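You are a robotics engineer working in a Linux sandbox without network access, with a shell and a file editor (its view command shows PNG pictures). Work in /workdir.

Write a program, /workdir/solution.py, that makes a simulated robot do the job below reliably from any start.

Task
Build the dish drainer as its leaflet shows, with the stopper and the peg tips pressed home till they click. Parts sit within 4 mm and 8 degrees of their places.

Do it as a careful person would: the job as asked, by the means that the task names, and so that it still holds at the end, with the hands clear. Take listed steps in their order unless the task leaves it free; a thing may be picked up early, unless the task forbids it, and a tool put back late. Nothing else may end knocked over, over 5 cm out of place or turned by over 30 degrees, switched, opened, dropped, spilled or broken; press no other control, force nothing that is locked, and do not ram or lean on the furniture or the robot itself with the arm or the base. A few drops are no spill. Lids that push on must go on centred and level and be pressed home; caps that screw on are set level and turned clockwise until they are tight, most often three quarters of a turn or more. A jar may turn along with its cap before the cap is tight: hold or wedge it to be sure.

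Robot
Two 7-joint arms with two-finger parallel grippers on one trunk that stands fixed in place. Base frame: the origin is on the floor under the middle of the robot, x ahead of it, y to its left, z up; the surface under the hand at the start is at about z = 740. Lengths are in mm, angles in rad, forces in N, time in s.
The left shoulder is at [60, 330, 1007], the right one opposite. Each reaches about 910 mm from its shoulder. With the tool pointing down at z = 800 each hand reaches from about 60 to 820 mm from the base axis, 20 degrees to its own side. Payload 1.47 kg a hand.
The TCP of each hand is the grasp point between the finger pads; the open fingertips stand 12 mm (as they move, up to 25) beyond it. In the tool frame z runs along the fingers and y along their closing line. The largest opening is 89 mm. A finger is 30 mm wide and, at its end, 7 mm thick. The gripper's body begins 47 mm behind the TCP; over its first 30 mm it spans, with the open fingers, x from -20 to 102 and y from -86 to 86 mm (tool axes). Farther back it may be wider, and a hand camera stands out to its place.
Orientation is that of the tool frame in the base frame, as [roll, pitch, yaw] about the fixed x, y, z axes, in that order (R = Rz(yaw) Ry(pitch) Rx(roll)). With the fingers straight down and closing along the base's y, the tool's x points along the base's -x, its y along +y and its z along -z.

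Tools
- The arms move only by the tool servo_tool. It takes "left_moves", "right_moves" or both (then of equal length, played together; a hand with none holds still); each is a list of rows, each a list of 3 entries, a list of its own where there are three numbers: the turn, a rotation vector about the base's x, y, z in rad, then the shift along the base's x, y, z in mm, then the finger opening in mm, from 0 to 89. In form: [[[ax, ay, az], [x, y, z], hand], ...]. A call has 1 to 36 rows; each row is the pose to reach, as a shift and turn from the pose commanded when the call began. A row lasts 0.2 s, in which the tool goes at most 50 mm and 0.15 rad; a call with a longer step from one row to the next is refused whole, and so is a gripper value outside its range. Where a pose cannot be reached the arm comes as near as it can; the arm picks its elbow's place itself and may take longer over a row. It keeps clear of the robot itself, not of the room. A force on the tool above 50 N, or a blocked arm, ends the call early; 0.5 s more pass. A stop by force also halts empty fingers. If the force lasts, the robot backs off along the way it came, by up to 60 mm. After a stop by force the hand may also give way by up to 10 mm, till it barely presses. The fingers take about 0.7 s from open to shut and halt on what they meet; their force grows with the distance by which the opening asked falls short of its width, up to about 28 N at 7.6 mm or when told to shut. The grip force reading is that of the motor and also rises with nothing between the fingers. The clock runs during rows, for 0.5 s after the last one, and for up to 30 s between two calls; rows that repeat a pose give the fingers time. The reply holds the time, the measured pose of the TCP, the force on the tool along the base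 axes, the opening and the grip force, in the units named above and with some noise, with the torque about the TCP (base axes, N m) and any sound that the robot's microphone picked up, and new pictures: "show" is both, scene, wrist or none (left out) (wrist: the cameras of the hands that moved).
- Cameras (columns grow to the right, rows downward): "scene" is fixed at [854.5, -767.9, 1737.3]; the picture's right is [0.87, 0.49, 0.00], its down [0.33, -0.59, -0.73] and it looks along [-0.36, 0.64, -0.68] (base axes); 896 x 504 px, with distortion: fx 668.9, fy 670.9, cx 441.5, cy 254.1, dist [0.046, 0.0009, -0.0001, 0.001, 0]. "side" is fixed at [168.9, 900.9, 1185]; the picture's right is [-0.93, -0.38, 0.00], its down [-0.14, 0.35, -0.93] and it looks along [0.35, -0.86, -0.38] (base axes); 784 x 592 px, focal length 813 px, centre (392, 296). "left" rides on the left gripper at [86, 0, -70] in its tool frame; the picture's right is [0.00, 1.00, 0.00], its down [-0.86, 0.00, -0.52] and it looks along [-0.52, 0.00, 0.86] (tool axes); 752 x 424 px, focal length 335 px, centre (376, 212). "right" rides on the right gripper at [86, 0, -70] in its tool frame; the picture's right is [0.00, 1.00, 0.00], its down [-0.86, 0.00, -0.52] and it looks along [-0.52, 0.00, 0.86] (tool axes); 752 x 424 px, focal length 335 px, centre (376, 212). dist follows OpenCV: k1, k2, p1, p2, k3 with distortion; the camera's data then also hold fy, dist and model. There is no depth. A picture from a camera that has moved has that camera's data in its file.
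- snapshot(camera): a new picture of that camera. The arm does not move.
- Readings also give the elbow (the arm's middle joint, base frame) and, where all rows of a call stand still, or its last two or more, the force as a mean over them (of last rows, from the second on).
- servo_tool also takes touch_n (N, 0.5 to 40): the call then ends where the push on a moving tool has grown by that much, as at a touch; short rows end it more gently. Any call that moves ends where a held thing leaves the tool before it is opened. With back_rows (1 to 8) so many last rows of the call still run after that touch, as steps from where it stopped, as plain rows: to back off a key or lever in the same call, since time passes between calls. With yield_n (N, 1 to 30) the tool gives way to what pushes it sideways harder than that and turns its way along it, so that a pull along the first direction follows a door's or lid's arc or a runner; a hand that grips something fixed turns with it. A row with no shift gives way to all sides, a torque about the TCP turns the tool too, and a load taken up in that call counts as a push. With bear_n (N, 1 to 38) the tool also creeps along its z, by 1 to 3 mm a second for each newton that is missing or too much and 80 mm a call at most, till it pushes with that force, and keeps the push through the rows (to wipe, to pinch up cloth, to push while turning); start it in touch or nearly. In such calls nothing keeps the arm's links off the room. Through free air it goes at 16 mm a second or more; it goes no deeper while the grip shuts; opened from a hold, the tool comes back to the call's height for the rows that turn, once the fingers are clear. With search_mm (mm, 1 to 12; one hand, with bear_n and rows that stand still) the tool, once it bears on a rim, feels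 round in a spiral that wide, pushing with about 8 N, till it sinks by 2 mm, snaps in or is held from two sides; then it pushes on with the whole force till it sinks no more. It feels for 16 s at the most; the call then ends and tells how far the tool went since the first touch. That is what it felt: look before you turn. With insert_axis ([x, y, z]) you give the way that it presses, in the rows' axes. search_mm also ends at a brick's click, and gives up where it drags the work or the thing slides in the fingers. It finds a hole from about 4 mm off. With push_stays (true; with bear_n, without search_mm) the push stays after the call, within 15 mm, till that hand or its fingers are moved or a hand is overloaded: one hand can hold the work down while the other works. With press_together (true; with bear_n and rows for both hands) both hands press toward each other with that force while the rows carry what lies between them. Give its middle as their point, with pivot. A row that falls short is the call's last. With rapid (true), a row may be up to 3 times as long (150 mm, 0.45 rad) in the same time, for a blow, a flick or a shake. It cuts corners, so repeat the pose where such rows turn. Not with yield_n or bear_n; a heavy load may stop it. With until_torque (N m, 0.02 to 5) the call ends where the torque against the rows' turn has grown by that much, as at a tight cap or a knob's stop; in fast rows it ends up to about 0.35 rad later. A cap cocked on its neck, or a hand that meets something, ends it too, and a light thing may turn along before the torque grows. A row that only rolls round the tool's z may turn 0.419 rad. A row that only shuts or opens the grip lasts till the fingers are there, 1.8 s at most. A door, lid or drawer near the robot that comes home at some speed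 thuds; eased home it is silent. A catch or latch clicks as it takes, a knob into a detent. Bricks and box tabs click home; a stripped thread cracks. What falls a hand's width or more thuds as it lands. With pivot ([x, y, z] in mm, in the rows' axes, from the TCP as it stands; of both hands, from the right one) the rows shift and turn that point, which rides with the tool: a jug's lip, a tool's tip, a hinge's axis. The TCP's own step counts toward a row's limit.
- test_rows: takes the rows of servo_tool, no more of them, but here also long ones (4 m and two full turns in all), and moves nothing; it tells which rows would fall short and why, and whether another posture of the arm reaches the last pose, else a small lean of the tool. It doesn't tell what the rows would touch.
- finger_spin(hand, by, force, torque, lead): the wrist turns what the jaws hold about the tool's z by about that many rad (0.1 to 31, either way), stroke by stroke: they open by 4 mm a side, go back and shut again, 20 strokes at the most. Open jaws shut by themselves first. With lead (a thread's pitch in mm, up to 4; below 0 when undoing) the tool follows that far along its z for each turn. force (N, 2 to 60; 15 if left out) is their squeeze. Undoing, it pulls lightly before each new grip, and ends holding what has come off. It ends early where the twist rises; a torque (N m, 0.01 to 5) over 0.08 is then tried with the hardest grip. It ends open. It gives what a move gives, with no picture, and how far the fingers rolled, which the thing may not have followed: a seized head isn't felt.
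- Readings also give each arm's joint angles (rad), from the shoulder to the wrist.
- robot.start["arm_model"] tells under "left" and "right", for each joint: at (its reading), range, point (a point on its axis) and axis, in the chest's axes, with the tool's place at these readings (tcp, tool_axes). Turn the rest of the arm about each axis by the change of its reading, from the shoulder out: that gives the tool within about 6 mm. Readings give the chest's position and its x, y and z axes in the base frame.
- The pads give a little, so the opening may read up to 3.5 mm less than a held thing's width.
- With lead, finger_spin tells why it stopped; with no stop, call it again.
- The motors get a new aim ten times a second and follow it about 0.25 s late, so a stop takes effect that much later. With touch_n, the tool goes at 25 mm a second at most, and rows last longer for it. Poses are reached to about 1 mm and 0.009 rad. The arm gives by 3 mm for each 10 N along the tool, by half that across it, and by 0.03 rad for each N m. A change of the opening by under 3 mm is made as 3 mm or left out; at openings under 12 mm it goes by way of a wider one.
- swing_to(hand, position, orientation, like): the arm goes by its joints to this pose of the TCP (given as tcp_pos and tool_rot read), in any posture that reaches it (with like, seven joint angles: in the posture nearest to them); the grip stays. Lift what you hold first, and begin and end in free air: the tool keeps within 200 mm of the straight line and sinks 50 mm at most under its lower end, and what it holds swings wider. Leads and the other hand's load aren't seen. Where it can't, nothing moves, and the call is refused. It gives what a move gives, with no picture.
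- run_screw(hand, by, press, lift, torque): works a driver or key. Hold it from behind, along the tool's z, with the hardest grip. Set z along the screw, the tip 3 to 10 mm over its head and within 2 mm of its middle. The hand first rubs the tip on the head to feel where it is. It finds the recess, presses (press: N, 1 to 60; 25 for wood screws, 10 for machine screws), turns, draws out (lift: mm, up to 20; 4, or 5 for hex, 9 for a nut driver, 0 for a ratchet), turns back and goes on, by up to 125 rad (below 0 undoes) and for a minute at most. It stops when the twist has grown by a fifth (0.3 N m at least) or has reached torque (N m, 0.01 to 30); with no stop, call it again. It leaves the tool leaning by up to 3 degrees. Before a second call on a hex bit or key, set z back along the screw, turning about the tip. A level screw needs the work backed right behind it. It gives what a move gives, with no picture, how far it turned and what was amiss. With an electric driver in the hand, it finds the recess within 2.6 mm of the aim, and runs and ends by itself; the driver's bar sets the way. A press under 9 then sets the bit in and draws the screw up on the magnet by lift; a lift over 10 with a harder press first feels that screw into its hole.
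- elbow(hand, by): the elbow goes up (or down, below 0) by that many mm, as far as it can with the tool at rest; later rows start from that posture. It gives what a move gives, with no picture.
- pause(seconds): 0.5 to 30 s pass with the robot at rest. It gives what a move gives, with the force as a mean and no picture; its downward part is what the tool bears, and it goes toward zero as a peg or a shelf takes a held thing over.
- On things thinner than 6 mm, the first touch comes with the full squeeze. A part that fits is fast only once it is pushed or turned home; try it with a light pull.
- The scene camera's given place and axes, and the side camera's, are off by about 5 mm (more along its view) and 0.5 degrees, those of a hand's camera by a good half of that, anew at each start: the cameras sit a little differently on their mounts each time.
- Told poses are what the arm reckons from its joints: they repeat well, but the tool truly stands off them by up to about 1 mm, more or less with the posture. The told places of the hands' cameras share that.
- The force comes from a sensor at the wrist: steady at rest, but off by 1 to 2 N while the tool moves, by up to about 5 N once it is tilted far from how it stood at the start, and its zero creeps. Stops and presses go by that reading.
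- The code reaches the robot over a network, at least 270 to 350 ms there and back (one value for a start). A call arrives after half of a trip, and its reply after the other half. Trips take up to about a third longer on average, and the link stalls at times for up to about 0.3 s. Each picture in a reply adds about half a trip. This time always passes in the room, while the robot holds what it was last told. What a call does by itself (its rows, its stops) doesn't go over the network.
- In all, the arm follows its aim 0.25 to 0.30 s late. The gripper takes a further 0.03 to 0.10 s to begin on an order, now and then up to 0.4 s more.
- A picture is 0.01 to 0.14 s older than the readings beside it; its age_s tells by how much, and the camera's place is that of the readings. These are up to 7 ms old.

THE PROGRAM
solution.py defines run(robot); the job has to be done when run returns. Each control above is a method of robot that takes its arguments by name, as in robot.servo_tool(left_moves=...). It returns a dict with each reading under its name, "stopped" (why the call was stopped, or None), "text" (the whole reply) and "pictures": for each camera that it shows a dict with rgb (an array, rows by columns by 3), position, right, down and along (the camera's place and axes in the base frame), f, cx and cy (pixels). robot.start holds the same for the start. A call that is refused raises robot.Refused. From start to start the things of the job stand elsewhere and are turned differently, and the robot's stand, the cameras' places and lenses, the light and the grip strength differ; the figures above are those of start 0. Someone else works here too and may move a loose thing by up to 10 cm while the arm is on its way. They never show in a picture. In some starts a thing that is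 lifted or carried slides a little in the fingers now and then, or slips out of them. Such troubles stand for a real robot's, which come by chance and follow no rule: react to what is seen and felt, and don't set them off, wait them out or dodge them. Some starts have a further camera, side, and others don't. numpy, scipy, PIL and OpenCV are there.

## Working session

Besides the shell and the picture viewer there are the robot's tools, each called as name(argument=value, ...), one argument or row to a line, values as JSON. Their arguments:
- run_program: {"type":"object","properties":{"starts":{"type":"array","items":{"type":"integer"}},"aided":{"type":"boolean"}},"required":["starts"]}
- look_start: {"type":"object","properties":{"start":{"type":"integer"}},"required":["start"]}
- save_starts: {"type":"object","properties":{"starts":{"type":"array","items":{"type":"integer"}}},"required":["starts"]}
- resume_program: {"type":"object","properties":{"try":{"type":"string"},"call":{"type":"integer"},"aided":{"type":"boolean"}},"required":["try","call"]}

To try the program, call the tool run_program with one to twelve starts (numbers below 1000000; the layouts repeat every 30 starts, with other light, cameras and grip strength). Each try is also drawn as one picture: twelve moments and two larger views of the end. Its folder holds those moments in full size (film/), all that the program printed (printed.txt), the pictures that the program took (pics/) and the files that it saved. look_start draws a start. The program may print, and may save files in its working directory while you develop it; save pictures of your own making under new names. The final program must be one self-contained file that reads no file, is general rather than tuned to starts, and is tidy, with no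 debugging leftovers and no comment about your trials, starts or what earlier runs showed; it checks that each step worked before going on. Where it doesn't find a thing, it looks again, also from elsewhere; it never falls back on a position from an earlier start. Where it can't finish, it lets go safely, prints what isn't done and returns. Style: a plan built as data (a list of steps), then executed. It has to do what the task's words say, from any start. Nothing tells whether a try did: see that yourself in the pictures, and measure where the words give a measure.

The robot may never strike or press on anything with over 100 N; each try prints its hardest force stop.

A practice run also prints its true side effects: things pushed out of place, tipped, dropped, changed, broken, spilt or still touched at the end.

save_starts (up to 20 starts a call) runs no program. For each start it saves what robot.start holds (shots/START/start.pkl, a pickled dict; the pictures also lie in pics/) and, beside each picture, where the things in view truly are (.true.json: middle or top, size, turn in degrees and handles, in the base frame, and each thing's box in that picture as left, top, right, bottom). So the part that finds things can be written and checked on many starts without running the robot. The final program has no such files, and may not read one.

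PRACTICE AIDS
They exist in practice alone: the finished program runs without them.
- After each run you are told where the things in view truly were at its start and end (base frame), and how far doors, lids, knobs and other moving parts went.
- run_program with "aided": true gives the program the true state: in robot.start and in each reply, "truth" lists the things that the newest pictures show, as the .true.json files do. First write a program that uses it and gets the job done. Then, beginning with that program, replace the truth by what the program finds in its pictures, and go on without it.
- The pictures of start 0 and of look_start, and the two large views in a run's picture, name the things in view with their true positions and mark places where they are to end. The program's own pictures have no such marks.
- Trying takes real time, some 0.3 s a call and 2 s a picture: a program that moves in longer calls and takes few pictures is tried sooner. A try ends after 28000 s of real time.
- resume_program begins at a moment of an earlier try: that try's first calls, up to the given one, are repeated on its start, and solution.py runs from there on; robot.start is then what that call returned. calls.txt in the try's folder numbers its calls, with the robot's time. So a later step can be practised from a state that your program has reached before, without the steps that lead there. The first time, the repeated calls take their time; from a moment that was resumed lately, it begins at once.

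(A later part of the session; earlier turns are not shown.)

```bash
cd /workdir && wc -l src/*.py && cat src/00_head.py src/10_geometry.py src/20_parts.py
```

```text
   20 src/00_head.py
  126 src/10_geometry.py
  244 src/20_parts.py
  283 src/30_vision.py
  168 src/40_hand.py
   28 src/50_plan.py
  148 src/60_room.py
  169 src/70_job.py
 1186 total
"""Builds the dish drainer in the order of its leaflet.

The hand cameras find the parts by matching edge models, and are themselves calibrated
on the tray. PLAN lists the steps. For each, a grasp is chosen that is in reach and clear
of everything, the part is picked up, measured in the fingers together with its place,
pushed home by feel, and looked at once more. Lengths are in mm, angles in rad, forces in N.
"""
import math
from dataclasses import dataclass, field
from itertools import islice, product

import cv2
import numpy as np
from scipy import fft
from scipy.spatial.transform import Rotation

TABLE_Z = 740.0
DEG = math.pi / 180


# ---------------------------------------------------------------- geometry

UP = np.array([0.0, 0.0, 1.0])


def pose(position=(0, 0, 0), rotation=None):
    """A rigid motion as a 4 x 4 matrix."""
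    T = np.eye(4)
    T[:3, 3] = position
    if rotation is not None:
        T[:3, :3] = rotation
    return T


def turn(x=0.0, y=0.0, z=0.0):
    """The pose that turns by a rotation vector."""
    return pose(rotation=Rotation.from_rotvec([x, y, z]).as_matrix())


def shift(x=0.0, y=0.0, z=0.0):
    return pose((x, y, z))


def upright(x, y, z, yaw=0.0):
    return shift(x, y, z) @ turn(z=yaw)


def inverse(T):
    return pose(-T[:3, :3].T @ T[:3, 3], T[:3, :3].T)


def apply(T, points):
    return np.asarray(points, float) @ T[:3, :3].T + T[:3, 3]


def rotvec(T):
    return Rotation.from_matrix(T[:3, :3]).as_rotvec()


def twist(six):
    """The pose of a shift and a rotation vector."""
    return shift(*six[:3]) @ turn(*six[3:])


def untwist(T):
    return np.r_[T[:3, 3], rotvec(T)]


def yaw_of(T):
    return math.atan2(T[1, 0], T[0, 0])


def lean_of(T):
    return math.acos(min(1.0, max(-1.0, T[2, 2])))


def norm(v):
    return float(np.linalg.norm(v))


def unit(v):
    return v / np.maximum(np.linalg.norm(v, axis=-1, keepdims=True), 1e-9)


def wrap(angle, period=2 * math.pi):
    return (angle + period / 2) % period - period / 2


def circle(radius, z, x=0.0, y=0.0, n=24):
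    a = np.arange(n) * 2 * math.pi / n
    return np.c_[x + radius * np.cos(a), y + radius * np.sin(a), np.full(n, float(z))]


def oblong(half_x, half_y, z, corner=0.0, x=0.0, y=0.0):
    """A level rectangle with round corners, anticlockwise from above."""
    points = []
    for k, (sx, sy) in enumerate([(1, 1), (-1, 1), (-1, -1), (1, -1)]):
        for a in (np.linspace(0, 1, 5) if corner else [0.5]):
            a = (k + a) * math.pi / 2
            points.append([x + sx * (half_x - corner) + corner * math.cos(a),
                           y + sy * (half_y - corner) + corner * math.sin(a), z])
    return np.array(points, float)


def lathe(profile, x=0.0, y=0.0):
    return np.vstack([circle(r, z, x, y) for r, z in profile])


class Box:
    """A solid box, for clearances and for what hides what."""

    def __init__(self, T, half):
        self.T, self.half = T, np.asarray(half, float)

    @staticmethod
    def between(low, high):
        low, high = np.asarray(low, float), np.asarray(high, float)
        return Box(pose((low + high) / 2), np.abs(high - low) / 2)

    def moved(self, T):
        return Box(T @ self.T, self.half)

    def local(self, points):
        return (points - self.T[:3, 3]) @ self.T[:3, :3]

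    def distance(self, points):
        """Signed distance of each point from the surface."""
        d = np.abs(self.local(points)) - self.half
        return np.linalg.norm(np.maximum(d, 0), axis=-1) + np.minimum(d.max(axis=-1), 0)

    def hides(self, eye, points, margin=0.0):
        """Which of the points have this box between them and the eye."""
        start = self.local(eye)
        ray = self.local(points) - start
        ray[np.abs(ray) < 1e-9] = 1e-9
        a, b = (-self.half - margin - start) / ray, (self.half + margin - start) / ray
        enter, leave = np.minimum(a, b).max(axis=-1), np.maximum(a, b).min(axis=-1)
        return (enter < leave) & (leave > 0) & (enter < 1 - (2 + 2 * margin) / np.linalg.norm(ray, axis=-1))

    def skin(self, step):
        """Points spread over the surface."""
        axes = [np.linspace(-h, h, max(2, math.ceil(2 * h / step) + 1)) for h in self.half]
        grid = np.stack(np.meshgrid(*axes), -1).reshape(-1, 3)
        return apply(self.T, grid[(np.abs(grid) > self.half - 1e-6).any(axis=1)])


# ---------------------------------------------------------------- the hand's shape

PAD_HALF = 15.0
FINGERS_DOWN = turn(x=math.pi)


def fingertip(opening):
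    """How far the fingertips stand beyond the TCP; they swing on 55 mm links."""
    return math.sqrt(55 ** 2 - (opening / 2 - 9) ** 2) - 30


def finger_boxes(opening):
    tip, side = fingertip(opening), opening / 2
    boxes = []
    for s in (-1, 1):
        boxes += [Box.between((-PAD_HALF, s * side, tip - 38), (PAD_HALF, s * (side + 7), tip)),
                  Box.between((-PAD_HALF, s * (side + 6), tip - 42), (PAD_HALF, s * (side + 13), tip - 7)),
                  Box.between((-PAD_HALF, s * (side + 2), -50), (PAD_HALF, s * (side + 19), tip - 36))]
    return boxes


def body_boxes(opening):
    tip, side = fingertip(opening), opening / 2
    boxes = [Box.between((-24, -54, -100), (31, 54, -47)), Box.between((-40, -52, -165), (40, 52, -100)),
             Box.between((-58, -20, -124), (-30, 20, -84)), Box.between((35, -8, -126), (88, 8, -88)),
             Box.between((74, -15, -101), (111, 15, -63))]
    for s in (-1, 1):
        boxes += [Box.between((-9, s * side, -88), (9, s * (side + 32), tip - 46)),
                  Box.between((-9, s * side, -88), (9, s * (0.8 * side + 54), 1.8 * tip - 80))]
    return boxes


# ---------------------------------------------------------------- the things

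@dataclass
class Edge:
    """An edge that a camera can see.

    style is "outline" (of convex pieces), "rim" (an anticlockwise loop on a face that looks
    towards facing), "line" (an open rim) or "wire". looks lists colours, each with +1 where
    the inside has more of it than the outside and -1 where it has less.
    """
    style: str
    pieces: list
    looks: tuple
    trust: float = 1.0
    radius: float = 0.0
    sunk: bool = False
    facing: tuple = (0, 0, 1)


@dataclass
class Grasp:
    tool: np.ndarray
    width: float
    opening: float
    floor: float
    cost: float


@dataclass(eq=False)
class Kind:
    """A kind of thing; its frame stands in the middle of its foot. folds is its symmetry about z, 0 if round."""
    name: str
    edges: list
    solids: list
    folds: int
    grasps: list = field(default_factory=list)
    proof: float = 0.45

    def __post_init__(self):
        self.skin = np.vstack([box.T[:3, 3] for box in self.solids] + [box.skin(8) for box in self.solids])
        self.height = self.skin[:, 2].max()

    def turns(self):
        n = self.folds or 24
        return [turn(z=2 * math.pi * k / n) for k in range(n)]


BRIGHT, DARK = (("light", 1),), (("light", -1),)
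TEAL, RED, WOOD = (("teal", 1),), (("red", 1),), (("wood", 1),)
PALE = (("light", 1), ("wood", -1), ("light", -0.5))


def block(half_x, half_y, low, high, corner=0.0):
    return np.vstack([oblong(half_x, half_y, z, corner) for z in (low, high)])


def post(half_x, half_y, low, high, x=0.0, y=0.0):
    return Box.between((x - half_x, y - half_y, low), (x + half_x, y + half_y, high))


def walls(half_x, half_y, thick, high):
    return ([post(thick / 2, half_y, 0, high, x=s * (half_x - thick / 2)) for s in (-1, 1)]
            + [post(half_x, thick / 2, 0, high, y=s * (half_y - thick / 2)) for s in (-1, 1)])


def pinches(floor, width, spare, tilts, x=0.0, heading=0.0, cost=0.0):
    """Grasps about the upright line at x, with the fingers' lowest corner at height floor."""
    grasps = []
    for tilt in tilts:
        side = math.copysign(1, tilt)
        corner = (x - side * (PAD_HALF - 13 * min(abs(tilt) / 45, 1)), 0, floor)
        tool = (turn(z=heading) @ shift(*corner) @ turn(y=-tilt * DEG) @ FINGERS_DOWN
                @ shift(side * PAD_HALF, 0, -fingertip(width)))
        grasps.append(Grasp(tool, width, width + spare, floor, cost + abs(tilt) / (20 if tilt > 0 else 10)))
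    return grasps


def hoop_wire(n):
    a = np.linspace(0, math.pi, n)
    return np.vstack([(50, 0, 3), np.c_[50 * np.cos(a), 0 * a, 55.3 + 42.3 * np.sin(a)], (-50, 0, 3)])


def wire_boxes(points, radius):
    return [Box(shift(*(a + b) / 2) @ turn(y=-math.atan2(b[2] - a[2], b[0] - a[0])),
                (norm(b - a) / 2 + 1, radius, radius + 0.5)) for a, b in zip(points, points[1:])]


def printed(points):
    """Points of the leaflet, given across it and up its slope."""
    return np.array([(u, v * math.cos(60 * DEG), v * math.sin(60 * DEG)) for u, v in points])


FLOOR = 4.8
RAIL_X, RAIL_Y, PIN_X = -67.5, 50.0, 96.0
HOLES = [(k - 2.5) * 29.0 for k in range(6)]
SOCKETS = [(74.5, y) for y in (72.0, 0.0, -72.0)]
DRAIN, SEAT = (140.6, -62.0), (140.5, 42.0)
PINS = [(RAIL_X + x, y) for x in (-PIN_X, PIN_X) for y in (-RAIL_Y, RAIL_Y)]
TILTS = (0, 10, 20, 30, 40, 50, -12, -25)

TRAY = Kind(
    "tray",
    [Edge("outline", [block(180, 110.3, 0, 20.5, 8)], DARK, trust=0.3)]
    + [Edge("outline", [lathe([(4.1, 5), (4.1, 16), (3.3, 18)], *p)], BRIGHT) for p in PINS]
    + [Edge("rim", [circle(6.25, 25.6, *p)], DARK) for p in SOCKETS]
    + [Edge("rim", [circle(10.65, 26.7, *p)], BRIGHT, trust=0.5) for p in SOCKETS]
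    + [Edge("rim", [circle(8.95, 10.2, *DRAIN)], DARK), Edge("rim", [circle(13.1, 10.2, *DRAIN)], BRIGHT, trust=0.5),
       Edge("rim", [oblong(32, 57.8, 13.5, 0, *SEAT)], BRIGHT, trust=0.3)],
    walls(180, 110, 5, 21) + [post(180, 110, 0, FLOOR), post(13, 13, 0, 10, *DRAIN), post(32, 58, 0, 13, *SEAT)]
    + [post(4, 4, 0, 19, *p) for p in PINS] + [post(10.5, 10.5, 0, 27, *p) for p in SOCKETS],
    folds=1)

STOPPER = Kind(
    "stopper",
    [Edge("outline", [lathe([(8, 0), (8.7, 5.5)]), lathe([(13, 5.5), (13, 8.6)]), lathe([(7, 8.6), (7, 22), (5.6, 23.4)])], RED)],
    [post(13, 13, 0, 8.6), post(7, 7, 0, 23.4)],
    folds=0, grasps=pinches(10.5, 14, 14, TILTS))

RAIL = Kind(
    "rail",
    [Edge("outline", [block(105, 10, 0, 20)], WOOD, trust=0.4)]
    + [Edge("rim", [circle(4.3, 20, x)], DARK) for x in (-PIN_X, PIN_X)]
    + [Edge("rim", [circle(3.5, 20, x)], DARK) for x in HOLES],
    [post(105, 10, 0, 20)],
    folds=2, grasps=sum((pinches(4, 20, 14, (0, 15, 30, -15), x=x, cost=abs(x) / 15) for x in (0, -30, 30)), []))

HOOP = Kind(
    "hoop",
    [Edge("wire", [hoop_wire(25)], PALE, radius=3.05)]
    + [Edge("line", [s * circle(1.9, 0, 50)[np.arange(-4, 5)]], PALE, facing=(s, 0, 0)) for s in (-1, 1)],
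    wire_boxes(hoop_wire(7), 3),
    folds=2, grasps=pinches(69, 6, 8, (0, 15, 30), x=36), proof=0.4)

HOLDER = Kind(
    "holder",
    [Edge("outline", [block(54, 28, 0, 100, 4)], PALE, trust=0.5), Edge("rim", [oblong(51.5, 25.3, 100, 2)], DARK)]
    + [Edge("rim", [circle(1.75, 2.8, x + dx, y, n=12)], DARK, sunk=True)
       for x in (-35.3, 0, 35.3) for dx in (-5, 5) for y in (-11.3, 0, 11.3)],
    walls(54, 28, 2.7, 100),
    folds=2, grasps=pinches(70, 56, 18, TILTS)
    + pinches(78, 2.7, 14, (0, 20, 30, 40, 50), heading=math.pi / 2, cost=3.0), proof=0.4)
for wall_pinch in HOLDER.grasps[len(TILTS):]:
    wall_pinch.tool = shift(x=52.65) @ wall_pinch.tool

DIVIDER = Kind(
    "divider",
    [Edge("outline", [block(24, 1.5, 0, 112)], TEAL)],
    [post(24, 1.5, 0, 112)],
    folds=2, grasps=pinches(90, 3, 13, (0, 15, -12)) + pinches(99, 48, 12, (0, 10, 20, 30, 40), heading=math.pi / 2, cost=2.0))

PEG = Kind(
    "peg",
    [Edge("outline", [lathe([(5, 0), (6, 1), (6, 102)]), lathe([(4.5, 102), (4.5, 114), (3.6, 115)])],
          (("wood", 1), ("light", 1), ("light", -0.5)))],
    [post(6, 6, 0, 115)],
    folds=0, grasps=pinches(70, 12, 14, TILTS), proof=0.4)

TIP = Kind(
    "tip",
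    [Edge("outline", [lathe([(9, 0), (9, 15.3), (7.8, 18.5), (5.3, 20.2), (1, 21)])], TEAL)],
    [post(9, 9, 0, 21)],
    folds=0, grasps=pinches(3, 18, 14, TILTS))

HOOP_RACK = Kind(
    "hoop rack",
    [Edge("outline", [block(105, 60, 0, 20)], WOOD)],
    [post(105, 10, 0, 20, y=-50), post(105, 10, 0, 20, y=50), post(105, 60, 0, 5)],
    folds=2, proof=0.4)

PEG_BLOCK = Kind("peg block", [Edge("outline", [block(113, 35, 0, 25)], WOOD)], [post(113, 35, 0, 25)], folds=2, proof=0.4)

LEAFLET_FACE = (0, -math.sin(60 * DEG), math.cos(60 * DEG))
LEAFLET = Kind(
    "leaflet",
    [Edge("rim", [printed(p)], DARK, facing=LEAFLET_FACE)
     for p in ([(45, 17.5), (157, 17.5), (157, 86), (45, 86)], [(-197.5, 222), (-129.5, 196), (-106.5, 225), (-171.5, 248)])]
    + [Edge("line", [printed([(-165.5, 52), (-68.5, 18), (-35.5, 55)])], DARK, facing=LEAFLET_FACE)]
    + [Edge("line", [printed([(u, 131), (u + 70, 107), (u + 90, 135)])], DARK, facing=LEAFLET_FACE)
       for u in (-196.5, -95.5, 5.5, 106)],
    [Box(turn(x=60 * DEG) @ shift(0, 150, -4), (212, 158, 6)), post(150, 75, 0, 110, y=140), post(212, 100, 0, 4, y=100)],
    folds=1, proof=0.4)

RACKED = {
    HOOP_RACK: [(HOOP, upright(36 * (k - 2.5), 0, 4, math.pi / 2)) for k in range(6)],
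    PEG_BLOCK: [(PEG, upright(x, 0, 4)) for x in (-90, -45, 0)] + [(DIVIDER, upright(x, 0, 4, math.pi / 2)) for x in (44, 89)],
}


class Thing:
    """A thing in the room. It moves along with its host: a rack, the tray, another part or a hand."""

    def __init__(self, kind, T, host=None):
        self.kind, self.host = kind, host
        self.T = T

    @property
    def T(self):
        return self.host.T @ self.local if self.host else self.local

    @T.setter
    def T(self, T):
        self.local = inverse(self.host.T) @ T if self.host else T

    def attach(self, host):
        T, self.host = self.T, host
        self.T = T

    def boxes(self):
        T = self.T
        return [b.moved(T) for b in self.kind.solids]
```

```bash
cd /workdir && cat src/30_vision.py
```

```text
# ---------------------------------------------------------------- vision

COLOURS = {"light": (1 / 3, 1 / 3, 1 / 3), "teal": (-1, 0.55, 0.45), "red": (0.8, -0.5, -0.3), "wood": (0.7, 0.3, -1)}
PIXEL_ERROR = 1.0


def look_up(image, uv, how=cv2.INTER_LINEAR):
    uv = (uv - 0.5).astype(np.float32)
    return cv2.remap(image, uv[..., 0], uv[..., 1], how, borderMode=cv2.BORDER_REPLICATE)


class Camera:
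    def __init__(self, T, f, centre):
        self.T, self.f, self.centre = T, f, np.asarray(centre, float)

    def project(self, points):
        """Pixels and depths of points."""
        q = (points - self.T[:3, 3]) @ self.T[:3, :3]
        return self.centre + self.f * q[..., :2] / np.maximum(q[..., 2:], 1.0), q[..., 2]

    def slopes(self, points):
        """How the pixels change as the points move: n x 2 x 3."""
        uv, depth = self.project(points)
        R = self.T[:3, :3]
        return (self.f * R.T[None, :2] - (uv - self.centre)[..., None] * R[:, 2]) / depth[:, None, None]

    def trace(self, edge, T, step=3.0):
        """Points along an edge as it is seen from here, and their outward normals in the picture."""
        eye, found = self.T[:3, 3], []
        pieces = [apply(T, p) for p in edge.pieces]
        if edge.style in ("rim", "line") and unit(eye - pieces[0].mean(axis=0)) @ T[:3, :3] @ edge.facing < 0.25:
            return np.zeros((0, 3)), np.zeros((0, 2))
        pixels = [self.project(p)[0].astype(np.float32) for p in pieces]
        for k, (points, uv) in enumerate(zip(pieces, pixels)):
            order = cv2.convexHull(uv, returnPoints=False)[:, 0] if edge.style == "outline" else np.arange(len(uv))[::-1]
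            if edge.style in ("outline", "rim"):
                order = np.r_[order, order[0]]
            points, uv = points[order], uv[order]
            depth = np.maximum(self.project(points)[1], 1.0)
            run = np.r_[0, np.cumsum(np.linalg.norm(np.diff(uv, axis=0), axis=1))]
            n = int(np.clip(run[-1] / step, 8, 240))
            at = (np.arange(n) + 0.5) * run[-1] / n
            i = np.clip(np.searchsorted(run, at) - 1, 0, len(run) - 2)
            t = (at - run[i]) / np.maximum(run[i + 1] - run[i], 1e-9)
            t = t * depth[i] / (t * depth[i] + (1 - t) * depth[i + 1])
            X = points[i] + (points[i + 1] - points[i]) * t[:, None]
            normals = unit(uv[i + 1] - uv[i])[:, ::-1] * (1, -1)
            if edge.style == "wire":
                out = unit(np.cross(points[i + 1] - points[i], X - eye)) * edge.radius
                out *= np.sign(((self.project(X + out)[0] - self.project(X)[0]) * normals).sum(axis=1))[:, None]
                X, normals = np.vstack([X + out, X - out]), np.vstack([normals, -normals])
            for other in pixels[:k] + pixels[k + 1:]:
                hull = cv2.convexHull(other)
                keep = np.array([cv2.pointPolygonTest(hull, (u, v), True) < -1 for u, v in self.project(X)[0]], bool)
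                X, normals = X[keep], normals[keep]
            found.append((X, normals))
        return np.vstack([f[0] for f in found]), np.vstack([f[1] for f in found])


class View(Camera):
    """A hand camera's picture. Its place follows the hand's calibration."""

    def __init__(self, hand, picture):
        self.hand, self.tool = hand, hand.T
        self.f, self.centre = picture["f"], np.array([picture["cx"], picture["cy"]])
        self.blinds = [b.moved(hand.T) for b in finger_boxes(hand.opening) + body_boxes(hand.opening)[:1]]
        rgb = np.asarray(picture["rgb"], np.float32)[..., :3]
        self.size = np.array(rgb.shape[1::-1])
        few = rgb[::4, ::4].reshape(-1, 3)
        grey = few[(np.ptp(few, axis=1) < 0.25 * few.max(axis=1)) & (few.max(axis=1) < 245) & (few.min(axis=1) > 40)]
        self.rgb = rgb * (grey.mean() / grey.mean(axis=0)) if len(grey) > 500 else rgb
        self.cache = {}

    @property
    def T(self):
        return self.tool @ self.hand.mount

    def channel(self, colour):
        """The picture in one colour, and the slope per pixel at which an edge begins to count."""
        if colour not in self.cache:
            image = cv2.GaussianBlur(self.rgb @ np.float32(COLOURS[colour]), (0, 0), 0.7)
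            grain = np.median(np.abs(image[::3, 2:] - image[::3, :-2])) / 2
            self.cache[colour] = image, max(2.5, 5 * float(grain))
        return self.cache[colour]

    def gradient(self, colour, blur):
        if (colour, blur) not in self.cache:
            image, least = self.channel(colour)
            dy, dx = np.gradient(cv2.GaussianBlur(image, (0, 0), blur))
            scale = np.sqrt(dx ** 2 + dy ** 2 + (2.5 * least / blur) ** 2)
            self.cache[colour, blur] = np.dstack([dx / scale, dy / scale])
        return self.cache[colour, blur]

    def sees(self, points, hiding=()):
        uv, depth = self.project(points)
        seen = (depth > 20) & (uv > 4).all(axis=-1) & (uv < self.size - 4).all(axis=-1)
        if seen.any():
            eye, low, high = self.T[:3, 3], uv[seen].min(axis=0), uv[seen].max(axis=0)
            for box in list(hiding) + self.blinds:
                middle, far = self.project(box.T[:3, 3])
                size = norm(box.half) + 2
                spread = 2.5 * self.f * size / max(far - size, 1e-3)
                if (middle + spread > low).all() and (middle - spread < high).all():
                    seen[seen] = ~box.hides(eye, points[seen], 0.7)
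        return seen

    def samples(self, kind, T, hiding):
        """The visible edge points of a thing: (looks, points, normals, trust) for each sort of edge."""
        sorts = {}
        for edge in kind.edges:
            X, normals = self.trace(edge, T)
            sorts.setdefault((edge.looks, edge.sunk), []).append((X, normals, np.full(len(X), edge.trust)))
        found = []
        for (looks, sunk), parts in sorts.items():
            X, normals, trust = (np.concatenate(p) for p in zip(*parts))
            seen = self.sees(X, hiding + [b.moved(T) for b in kind.solids if sunk])
            if seen.any():
                found.append((looks, X[seen], normals[seen], trust[seen]))
        return found

    def nearest_edges(self, looks, points, normals, reach):
        """For each point, how far out along its normal the picture has an edge, and how clear that is (0 to 1)."""
        offsets = np.arange(-reach - 1, reach + 1.1, 0.5)
        lines = self.project(points)[0][:, None] + normals[:, None] * offsets[:, None]
        along = (normals[:, ::-1] * (1, -1))[:, None]
        slope = 0
        for colour, sign in looks:
            image, least = self.channel(colour)
            profile = sum(look_up(image, lines + k * along, cv2.INTER_CUBIC) for k in (-1, 0, 1)) / 3
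            slope = np.maximum(slope, sign * (profile[:, :-2] - profile[:, 2:]) / least)
        left, mid, right, offsets = slope[:, :-2], slope[:, 1:-1], slope[:, 2:], offsets[2:-2]
        peaks = np.where((mid >= left) & (mid > right), mid, 0)
        best = np.arange(len(points)), (peaks * np.exp(-(offsets / reach) ** 2)).argmax(axis=1)
        fine = 0.25 * (left[best] - right[best]) / np.minimum(left[best] - 2 * mid[best] + right[best], -1e-6)
        return offsets[best[1]] + np.clip(fine, -0.3, 0.3), peaks[best] ** 2 / (1 + peaks[best] ** 2)


@dataclass
class Fit:
    T: np.ndarray
    support: float
    count: int

    def proves(self, kind):
        return self.count >= 10 and self.support >= kind.proof


def motion_slopes(slopes, points, frame):
    """How pixels change with a twist of the points in a frame: n x 2 x 6."""
    g = slopes @ frame[:3, :3]
    return np.concatenate([g, np.cross(apply(inverse(frame), points)[:, None], g)], axis=-1)


def rough_twist(kind, T, views, sigma, frame, hiding):
    """The twist, among many drawn within sigma, that lays the model best on the pictures' edges."""
    sets = []
    for view in views:
        for looks, X, normals, trust in view.samples(kind, T, hiding):
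            few = slice(None, None, 1 + len(X) // 150)
            X, normals = X[few], normals[few]
            sets.append((view, looks, view.project(X)[0], motion_slopes(view.slopes(X), X, frame), normals, trust[few]))
    best, random = np.zeros(6), np.random.default_rng(0)
    total = sum(s[5].sum() for s in sets)
    for spread, blur, count in ((1.2, 2.5, 1500), (0.5, 2.5, 400), (0.3, 1.2, 400), (0.12, 1.2, 300)) if sets else ():
        tries = np.vstack([best, best + spread * sigma * random.standard_normal((count, 6))])
        score = -0.006 * ((tries / sigma) ** 2).sum(axis=1)
        for view, looks, uv, J, normals, trust in sets:
            pixels = uv + np.einsum("nij,kj->kni", J, tries, optimize=True)
            match = 0
            for colour, sign in looks:
                match = np.maximum(match, -sign * (look_up(view.gradient(colour, blur), pixels) * normals).sum(axis=-1))
            score += match ** 2 @ trust / total
        best = tries[score.argmax()]
    return best


def fit(kind, T, views, sigma, frame=None, hiding=(), mount_sigma=None):
    """Refine a pose on the pictures' edges; sigma is the doubt about it, as a twist in frame.

    With mount_sigma the camera's place on the hand is refined along with it.
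    """
    frame, hiding = T if frame is None else frame, list(hiding)
    hand, mount = views[0].hand, views[0].hand.mount
    doubt = np.maximum(np.r_[sigma, 0.3, np.zeros(6) if mount_sigma is None else mount_sigma], 1e-5)
    x = np.zeros(13)
    if mount_sigma is None:
        x[:6] = rough_twist(kind, T, views, doubt[:6], frame, hiding)
    support, count = 0.0, 0
    for reach in (4.0, 3.0, 2.0, 2.0) if mount_sigma is None else (12.0, 9.0, 6.0, 4.0, 3.0, 2.0, 2.0):
        now, rows = frame @ twist(x[:6]) @ inverse(frame) @ T, []
        for view in views:
            for looks, X, normals, trust in view.samples(kind, now, hiding):
                offset, clear = view.nearest_edges(looks, X, normals, reach)
                slopes = normals[:, None] @ view.slopes(X)
                J = np.c_[motion_slopes(slopes, X, frame @ twist(x[:6]))[:, 0], np.ones(len(X)),
                          -motion_slopes(slopes, X, view.T)[:, 0]]
                rows.append((J, offset - x[6], clear, trust))
        if not rows:
            return Fit(T, 0.0, 0)
        J, miss, clear, trust = (np.concatenate(r) for r in zip(*rows))
        change = np.zeros(13)
        for scale in np.linspace(reach, max(reach / 4, 0.6), 5):
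            weight = trust * clear / (1 + ((miss - J @ change) / scale) ** 2) ** 2 / PIXEL_ERROR ** 2
            change = np.linalg.solve(J.T @ (J * weight[:, None]) + np.diag(doubt ** -2), J.T @ (weight * miss) - x / doubt ** 2)
        x += change
        if mount_sigma is not None:
            hand.mount = mount @ twist(x[7:])
        support = float(trust * clear @ np.exp(-((miss - J @ change) / 1.5) ** 2) / trust.sum())
        count = len(miss)
    return Fit(frame @ twist(x[:6]) @ inverse(frame) @ T, support, count)


class Survey:
    """Pictures laid onto level planes over a part of the table, to search them for things."""

    def __init__(self, views, low, high, cell=2.5):
        self.views, self.cell = views, cell
        self.xs, self.ys = np.arange(low[0], high[0], cell), np.arange(low[1], high[1], cell)
        self.shape = tuple(fft.next_fast_len(len(a) + int(230 / cell)) for a in (self.xs, self.ys))
        self.planes, self.spectra = {}, {}

    def plane(self, z):
        if z not in self.planes:
            X = np.stack(np.broadcast_arrays(self.xs[:, None], self.ys, z), -1)
            self.planes[z] = []
            for view in self.views:
                seen = cv2.resize(np.float32(view.sees(X[::3, ::3])), X.shape[1::-1]) > 0.99
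                self.planes[z].append((view, np.float32(view.project(X)[0]), seen))
        return self.planes[z]

    def spectrum(self, colour, z):
        """The spectrum of the edge directions at height z, as complex numbers."""
        if (colour, z) not in self.spectra:
            total, count = 0, 0
            for view, uv, seen in self.plane(z):
                image, least = view.channel(colour)
                if colour in ("teal", "red"):
                    image = np.maximum(image - 0.35 * view.channel("light")[0], 0) * 2
                flat = cv2.GaussianBlur(look_up(cv2.GaussianBlur(image, (0, 0), 1.0), uv), (0, 0), 0.8)
                dx, dy = np.gradient(flat)
                total = total + seen * (dx + 1j * dy) / np.sqrt(dx ** 2 + dy ** 2 + (2 * least) ** 2)
                count = count + seen
            self.spectra[colour, z] = fft.fft2(np.complex64(total / np.maximum(count, 1)), self.shape)
        return self.spectra[colour, z]

    def search(self, kind, rest=np.eye(4), yaws=None):
        """Yields the likeliest poses of a thing that rests on the table like that, best first."""
        above = Camera(shift(z=600) @ FINGERS_DOWN, 600.0, (0, 0))
        layers = {}
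        for edge in kind.edges:
            X, normals = above.trace(edge, rest, step=2.0)
            if edge.sunk or not len(X):
                continue
            colour, sign = edge.looks[0]
            for (x, y, z), (u, v) in zip(X, normals):
                darker = sign * (u - 1j * v)
                mark = (x + 1j * y + 1.2 * darker, -darker / math.sqrt(len(X)))
                layers.setdefault((colour, TABLE_Z + 10 * round(z / 10)), []).append(mark)
        layers = {key: np.array(marks).T for key, marks in layers.items()}
        weight = sum(np.abs(marks[1]).sum() for marks in layers.values())
        size = max(np.abs(marks[0]).max() for marks in layers.values())
        standing = lean_of(rest) < 0.1
        if yaws is None:
            span = 2 * math.pi / (max(kind.folds, 1) if standing else 1)
            yaws = [0.0] if standing and not kind.folds else np.arange(0, span, min(2 * self.cell / size, 0.3))
        best = np.zeros((len(self.xs), len(self.ys)), np.float32)
        best_yaw = np.zeros_like(best)
        for yaw in yaws:
            product = 0
            for key, marks in layers.items():
                where, normals = marks * np.exp(1j * yaw)
                stencil = np.zeros(self.shape, np.complex64)
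                np.add.at(stencil, (np.rint(where.real / self.cell).astype(int), np.rint(where.imag / self.cell).astype(int)), normals)
                product = product + self.spectrum(*key) * fft.fft2(stencil).conj()
            score = fft.ifft2(product).real[:best.shape[0], :best.shape[1]] / weight
            best_yaw[score > best] = yaw
            best = np.maximum(best, score)
        while best.max() > 0.15:
            i, j = np.unravel_index(best.argmax(), best.shape)
            yield upright(self.xs[i], self.ys[j], TABLE_Z, float(best_yaw[i, j])) @ rest
            best[np.hypot(self.xs[:, None] - self.xs[i], self.ys - self.ys[j]) < max(16, min(size / 2, 25))] = 0
```

```bash
cd /workdir && cat src/40_hand.py src/50_plan.py src/60_room.py
```

```text
# ---------------------------------------------------------------- the hands

class Trouble(Exception):
    """Something did not go as planned."""


def heading_of(tool):
    """The way a tool's camera side faces, from its closing line."""
    return math.atan2(tool[0, 1], -tool[1, 1])


def raised(T, by):
    return shift(z=by) @ T


class Hand:
    """An arm with its gripper and camera. T is the measured pose of its tool, aim the commanded one."""

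    def __init__(self, robot, name, side):
        self.robot, self.name, self.side = robot, name, side
        start = robot.start
        self.shoulder = np.add(start["chest position"], start["arm_model"][name]["point"][0])
        self.heard = ""
        self.read(start)
        self.aim, self.asked = self.T, min(self.opening, 89.0)
        camera = start["pictures"][name]
        axes = Rotation.from_matrix(np.array([camera["right"], camera["down"], camera["along"]]).T)
        self.mount = inverse(self.T) @ pose(camera["position"], axes.as_matrix())
        self.home = upright(*self.shoulder + (250, 215 * side, 10), 40 * DEG * side) @ FINGERS_DOWN

    def read(self, reply):
        def reading(name):
            return np.array(reply[f"{self.name}_{name}"], float)

        self.T = pose(reading("tcp_pos"), Rotation.from_euler("xyz", reading("tool_rot")).as_matrix())
        self.opening, self.force = float(reading("opening")), reading("ft_force")
        forearm = self.wrist(self.T) - reading("elbow")
        rough = math.atan2(forearm[1], forearm[0]) + self.side * reading("joint angles")[6]
        self.heading = rough + wrap(heading_of(self.T) - rough)
        self.heard += " " + str(reply.get("heard", ""))

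    @staticmethod
    def wrist(tool):
        return apply(tool, (0, 0, -247))

    def bearing(self, tool):
        x, y, _ = self.wrist(tool) - self.shoulder
        return math.atan2(y, x)

    def spin(self, tool):
        """How far the wrist is wound from its middle."""
        return wrap(heading_of(tool) - self.bearing(tool))

    def reach(self, tool):
        """How far the arm is from being stretched, and from being folded up."""
        x, y, z = apply(inverse(tool), self.shoulder) + (0, 0, 247)
        span = math.hypot(math.hypot(x, y) - 76, z)
        return 644 - span, span - 235

    def within_reach(self, tool):
        """The nearest pose at the same height that the arm reaches with ease."""
        for _ in range(60):
            far, near = self.reach(tool)
            if min(far, near) > 8:
                break
            tool = shift(*unit((tool[:3, 3] - self.shoulder) * (1, 1, 0)) * math.copysign(5, far - near)) @ tool
        return tool

    def leg(self, start, heading, end):
        """The pose as a function of the share of the way, and the turn in all. The wrist never winds past its end."""
        swing = wrap(heading_of(end) - heading)
        if abs(swing) > 0.3:
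            swing = self.bearing(end) + self.spin(end) - heading
        lean = rotvec(inverse(start) @ turn(z=-swing) @ end)

        def at(share):
            rotation = (turn(z=share * swing) @ start @ turn(*share * lean))[:3, :3]
            return pose(start[:3, 3] + share * (end[:3, 3] - start[:3, 3]), rotation)

        return at, swing, abs(swing) + norm(lean)

    def poses(self, waypoints, step, start=None):
        """Poses along the waypoints, at most step apart: a list for each leg."""
        here, heading = (self.aim, self.heading) if start is None else (start, self.bearing(start) + self.spin(start))
        legs = []
        for there in waypoints:
            at, swing, angle = self.leg(here, heading, there)
            n = 1 + int((norm(there[:3, 3] - here[:3, 3]) + 110 * angle) / step)
            legs.append([at((k + 1) / n) for k in range(n)])
            here, heading = there, heading + swing
        return legs

    def rows(self, poses):
        return [[rotvec(T @ inverse(self.aim)).tolist(), (T[:3, 3] - self.aim[:3, 3]).tolist(), self.asked] for T in poses]

    def can_follow(self, waypoints):
        poses = sum(self.poses(waypoints, 200), [])
        rows, last = self.rows(poses), np.zeros(3)
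        for row in rows:
            axis = unit(np.array(row[0]))
            last = row[0] + axis * 2 * math.pi * round((last - row[0]) @ axis / (2 * math.pi))
            row[0] = last.tolist()
        return "fall short" not in self.robot.test_rows(**{f"{self.name}_moves": rows[:36]})["text"]

    def play(self, poses, **options):
        """One call of the servo. Tells whether it ran to its end."""
        reply = self.robot.servo_tool(**{f"{self.name}_moves": self.rows(poses)}, **options)
        self.read(reply)
        off = untwist(inverse(poses[-1]) @ self.T)
        if reply["stopped"] or "bear_n" in options or norm(off[:3]) > 3 or norm(off[3:]) > 0.03:
            self.aim = self.T
        else:
            self.aim = poses[-1] @ twist(0.2 * off) if norm(self.force) < 3 else poses[-1]
        return not reply["stopped"]

    def move(self, target, step=45.0):
        """Go straight to a pose through free air, easing in and out."""
        at, _, angle = self.leg(self.aim, self.heading, target)
        distance = norm(target[:3, 3] - self.aim[:3, 3])
        calls = 1 + int(max(angle / 2.8, distance / (21 * step)))
        n = 1 + int(1.5 * max(distance / step, angle / 0.14) / calls)
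        shares = np.minimum(np.arange(1, n + 2) / n, 1)
        for k in range(calls):
            if not self.play([at((k + s * s * (3 - 2 * s)) / calls) for s in shares]):
                raise Trouble(f"the {self.name} hand was stopped on its way")
        if norm(self.T[:3, 3] - target[:3, 3]) > 4 or norm(rotvec(inverse(target) @ self.T)) > 0.04:
            raise Trouble(f"the {self.name} hand fell short of its aim")

    def feel(self, target, force, step=4.0):
        """Go slowly to a pose. Tells whether it got there without meeting this force."""
        at = self.leg(self.aim, self.heading, target)[0]
        n = min(36, 1 + int(norm(target[:3, 3] - self.aim[:3, 3]) / step))
        return self.play([at((k + 1) / n) for k in range(n)], touch_n=force)

    def grip(self, opening, at=None):
        self.asked = float(min(max(opening, 0), 89))
        self.play([self.aim if at is None else at] * 4)

    def look(self):
        return View(self, self.robot.snapshot(camera=self.name)["pictures"][self.name])

    def viewpoint(self, target, distance, heading=0.0, tilt=0.0):
        """The tool pose from which the camera looks straight at a point."""
        tool = turn(z=heading) @ turn(y=-tilt) @ FINGERS_DOWN
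        return shift(*target - apply(tool @ self.mount, (0, 0, distance))) @ tool

    def unwind(self):
        """At home, take the posture from which the most is in reach."""
        reply = self.robot.swing_to(hand=self.name, position=self.home[:3, 3].tolist(), like=[-0.7, -0.3, 0, 2.15, 0, 1.25, 0],
                                    orientation=Rotation.from_matrix(self.home[:3, :3]).as_euler("xyz").tolist())
        self.read(reply)
        self.aim = self.home

    def clearance(self, tool, opening, cloud, load=()):
        """The least distance between a cloud of points and the hand, its load and its forearm at this pose."""
        local = apply(inverse(tool), cloud)
        boxes = finger_boxes(opening) + body_boxes(opening) + [Box.between((-55, -55, -300), (55, 55, -165))] + list(load)
        ahead = max(box.T[2, 3] + norm(box.half) for box in boxes)
        near = local[(np.abs(local[:, :2]) < 160).all(axis=1) & (local[:, 2] < ahead + 30)]
        gap = min([40.0] + [box.distance(near).min() for box in boxes if len(near)])
        wrist = self.wrist(tool)
        high, arm = cloud[cloud[:, 2] > min(wrist[2], self.shoulder[2]) - 110] - wrist, self.shoulder - wrist
        if len(high):
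            along = np.clip(high @ arm / (arm @ arm), 0, 1)
            gap = min(gap, np.linalg.norm(high - along[:, None] * arm, axis=1).min() - 65)
        return float(gap)


# ---------------------------------------------------------------- the plan

@dataclass(eq=False)
class Step:
    """Put a part at its place on the tray. It meets its seat entry above that; on lists the steps it rests on."""
    words: str
    kind: Kind
    place: np.ndarray
    entry: float
    on: tuple = ()
    press: float = 12.0
    clicks: bool = False


STOPPER_STEP = Step("stopper in the drain", STOPPER, upright(*DRAIN, 5.5), 4.7, press=30, clicks=True)
RAIL_STEPS = tuple(Step(f"rail {k + 1} on its pins", RAIL, upright(RAIL_X, y, FLOOR), 14) for k, y in enumerate((RAIL_Y, -RAIL_Y)))
HOOP_STEPS = tuple(Step(f"hoop {k + 1} in the rails", HOOP, upright(RAIL_X + x, 0, FLOOR, math.pi / 2), 20, RAIL_STEPS)
                   for k, x in enumerate(HOLES))
HOLDER_STEP = Step("cutlery holder in its seat", HOLDER, upright(*SEAT, FLOOR, math.pi / 2), 9.5)
DIVIDER_STEPS = tuple(Step(f"divider {k + 1} in the holder", DIVIDER, HOLDER_STEP.place @ upright(x, 0, 3, math.pi / 2), 97, (HOLDER_STEP,))
                      for k, x in enumerate((18, -18)))
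PEG_STEPS = tuple(Step(f"peg {k + 1} in its socket", PEG, upright(*p, FLOOR), 23) for k, p in enumerate(SOCKETS))
TIP_STEPS = tuple(Step(f"tip {k + 1} on its peg", TIP, peg.place @ shift(z=102), 13, (peg,), press=30, clicks=True)
                  for k, peg in enumerate(PEG_STEPS))

PLAN = [STOPPER_STEP, *RAIL_STEPS, *HOOP_STEPS, HOLDER_STEP, *DIVIDER_STEPS, *PEG_STEPS, *TIP_STEPS]


# ---------------------------------------------------------------- what stands where, and the ways between

WORK_AREA = (170, -540), (970, 570)
STOCK = [(RAIL, 2), (HOLDER, 1), (HOOP_RACK, 1), (PEG_BLOCK, 1), (STOPPER, 1), (TIP, 3)]


def doubt(across, height=0.3, lean=0.0, yaw=0.0):
    """The doubt about a standing thing's pose, from mm and degrees."""
    return np.array([across, across, height, lean * DEG, lean * DEG, yaw * DEG])


def level(T):
    """The pose stood upright."""
    return upright(*T[:3, 3], yaw_of(T))


@dataclass
class Handling:
    """How a part gets to its place: pick and place are its turns about its own axis at either end."""
    hand: Hand
    grasp: Grasp
    pick: np.ndarray
    place: np.ndarray
    cost: float


class Room:
    def __init__(self):
        self.things, self.shunned = [], []

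    def boxes(self, *without):
        return [box for thing in self.things if thing not in without for box in thing.boxes()]

    def cloud(self, *without):
        return np.vstack([apply(thing.T, thing.kind.skin) for thing in self.things if thing not in without])

    def all(self, kind):
        return [thing for thing in self.things if thing.kind is kind]

    def is_vacant(self, kind, T, *without):
        points = apply(T, kind.skin[::1 + len(kind.skin) // 400])
        return all(box.distance(points).min() > -1.5 for box in self.boxes(*without))

    def refresh(self, thing, views, sigma, frame=None):
        """Measure a thing anew. Tells whether it is about where it was."""
        sigma = sigma * (1, 1, 1, 1, 1, bool(thing.kind.folds) or frame is not None)
        found = fit(thing.kind, thing.T, views, sigma, frame, self.boxes(thing))
        if found.proves(thing.kind):
            thing.T = found.T
        return found.proves(thing.kind)

    def spot(self, kind, wanted, survey, yaws=None):
        """Add up to so many things of a kind that the survey shows."""
        sigma, hiding = doubt(3, yaw=2 if kind.folds else 0), self.boxes()
        likely = (T for T in islice(survey.search(kind, yaws=yaws), 80) if self.is_vacant(kind, T))
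        for _ in range(4):
            fits = [fit(kind, T, survey.views, sigma, hiding=hiding) for T in islice(likely, wanted and wanted + 4)]
            for found in sorted(fits, key=lambda f: -f.support * f.count / (f.count + 20)):
                if wanted and found.proves(kind) and self.is_vacant(kind, found.T) and self.add(kind, found.T, survey.views):
                    wanted -= 1

    def add(self, kind, T, views):
        """Add a thing; a rack only if its parts are seen in it."""
        thing = Thing(kind, T)
        if kind in RACKED:
            def fullness(T):
                return np.mean([fit(k, T @ local, views, doubt(1, lean=1), hiding=[b.moved(T) for b in kind.solids]).support
                                for k, local in RACKED[kind]])

            score, thing.T = max(((fullness(T @ half), T @ half) for half in kind.turns()), key=lambda pair: pair[0])
            if score < 0.3:
                return False
        self.things += [thing] + [Thing(k, thing.T @ local, thing) for k, local in RACKED.get(kind, ())]
        return True

    def strain(self, hand, tool, lift):
        """What it costs the arm to be at this pose and to rise from it."""
        (far, near), (far_up, near_up) = hand.reach(tool), hand.reach(raised(tool, lift))
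        ease, spin = min(far, near, far_up, near_up), abs(hand.spin(tool))
        if ease < 0 or spin > 130 * DEG:
            return math.inf
        shunned = sum(5 for other, T in self.shunned if other is hand and norm(untwist(inverse(T) @ tool) / (40, 40, 40, .5, .5, .5)) < 1)
        return (spin / 1.3) ** 2 + max(0, 40 - ease) / 15 + max(0, -hand.reach(raised(tool, lift + 90))[0]) / 30 + shunned

    def best_turn(self, hand, kind, grasp, T, lift, cloud, limit):
        """The cheapest of a thing's like poses for this grasp, and its cost."""
        best = limit, None
        options = [(self.strain(hand, level(T) @ half @ grasp.tool, lift), half) for half in kind.turns()]
        for cost, half in sorted(options, key=lambda option: option[0]):
            if cost >= best[0]:
                break
            tool = level(T) @ half @ grasp.tool
            gap = min(hand.clearance(raised(tool, up), grasp.opening, cloud) for up in (0, lift / 2, lift))
            if gap > 1 and cost + 12 / min(gap, 12) - 1 < best[0]:
                best = cost + 12 / min(gap, 12) - 1, half
        return best

    def handling(self, hands, thing, goal, entry):
        """The cheapest way to take a thing and put it at its goal."""
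        best, kind, cloud = Handling(None, None, None, None, 40.0), thing.kind, self.cloud(thing)
        for grasp in sorted(kind.grasps, key=lambda g: g.cost):
            for hand in hands:
                cost, pick = self.best_turn(hand, kind, grasp, thing.T, lift_of(kind, grasp), cloud, best.cost - grasp.cost)
                if pick is not None:
                    more, place = self.best_turn(hand, kind, grasp, goal, max(entry + 25, lift_of(kind, grasp)), cloud,
                                                 best.cost - grasp.cost - cost)
                    if place is not None:
                        best = Handling(hand, grasp, pick, place, grasp.cost + cost + more)
        if best.hand is None:
            raise Trouble(f"no grasp of the {kind.name} is in reach and clear")
        return best

    def route(self, hand, start, target, opening, load=None, held=None):
        """Waypoints from start to target, up, across and down, as low as is safe. load is held at that pose in the tool."""
        cloud = self.cloud(load)
        boxes = [box.moved(held) for box in load.kind.solids] if load else []
        lowest = np.vstack([box.skin(300) for box in boxes + finger_boxes(opening)])

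        def free(start, way, least):
            return all(min(hand.reach(T)) >= -3 and hand.clearance(T, opening, cloud, boxes) >= least
                       for leg in hand.poses(way, 20, start) for T in leg)

        def climb(T, height):
            least = min(10, hand.clearance(T, opening, cloud, boxes) - 1.5)
            for aside in [np.zeros(3), *circle(40, 0, n=8), *circle(90, 0, n=8)]:
                low = shift(*aside) @ T
                way = [low, hand.within_reach(raised(low, height - T[2, 3]))]
                if free(T, way, least) and hand.clearance(way[1], opening, cloud, boxes) >= 20:
                    return way
            return None

        base = max(max(T[2, 3], T[2, 3] + TABLE_Z + 60 - apply(T, lowest)[:, 2].min()) for T in (start, target))
        for height in base + np.arange(0, 260, 25):
            up, down = climb(start, height), climb(target, height)
            for pull in (0, 80, 160, -80) if up and down else ():
                middle = hand.poses([down[1]], 5, up[1])[0]
                across = [shift(x=-pull) @ middle[len(middle) // 2], down[1]] if pull else [down[1]]
                if free(up[1], across, 20):
                    way = [start] + up + across + [down[0], target]
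                    return [b for a, b in zip(way, way[1:]) if not np.allclose(a, b, atol=1e-3)]
        raise Trouble(f"there is no free way for the {hand.name} hand")


def lift_of(kind, grasp):
    """How far the hand rises to clear a thing, or to draw it out of its rack."""
    return max(kind.height - grasp.floor + 10, 34)
```

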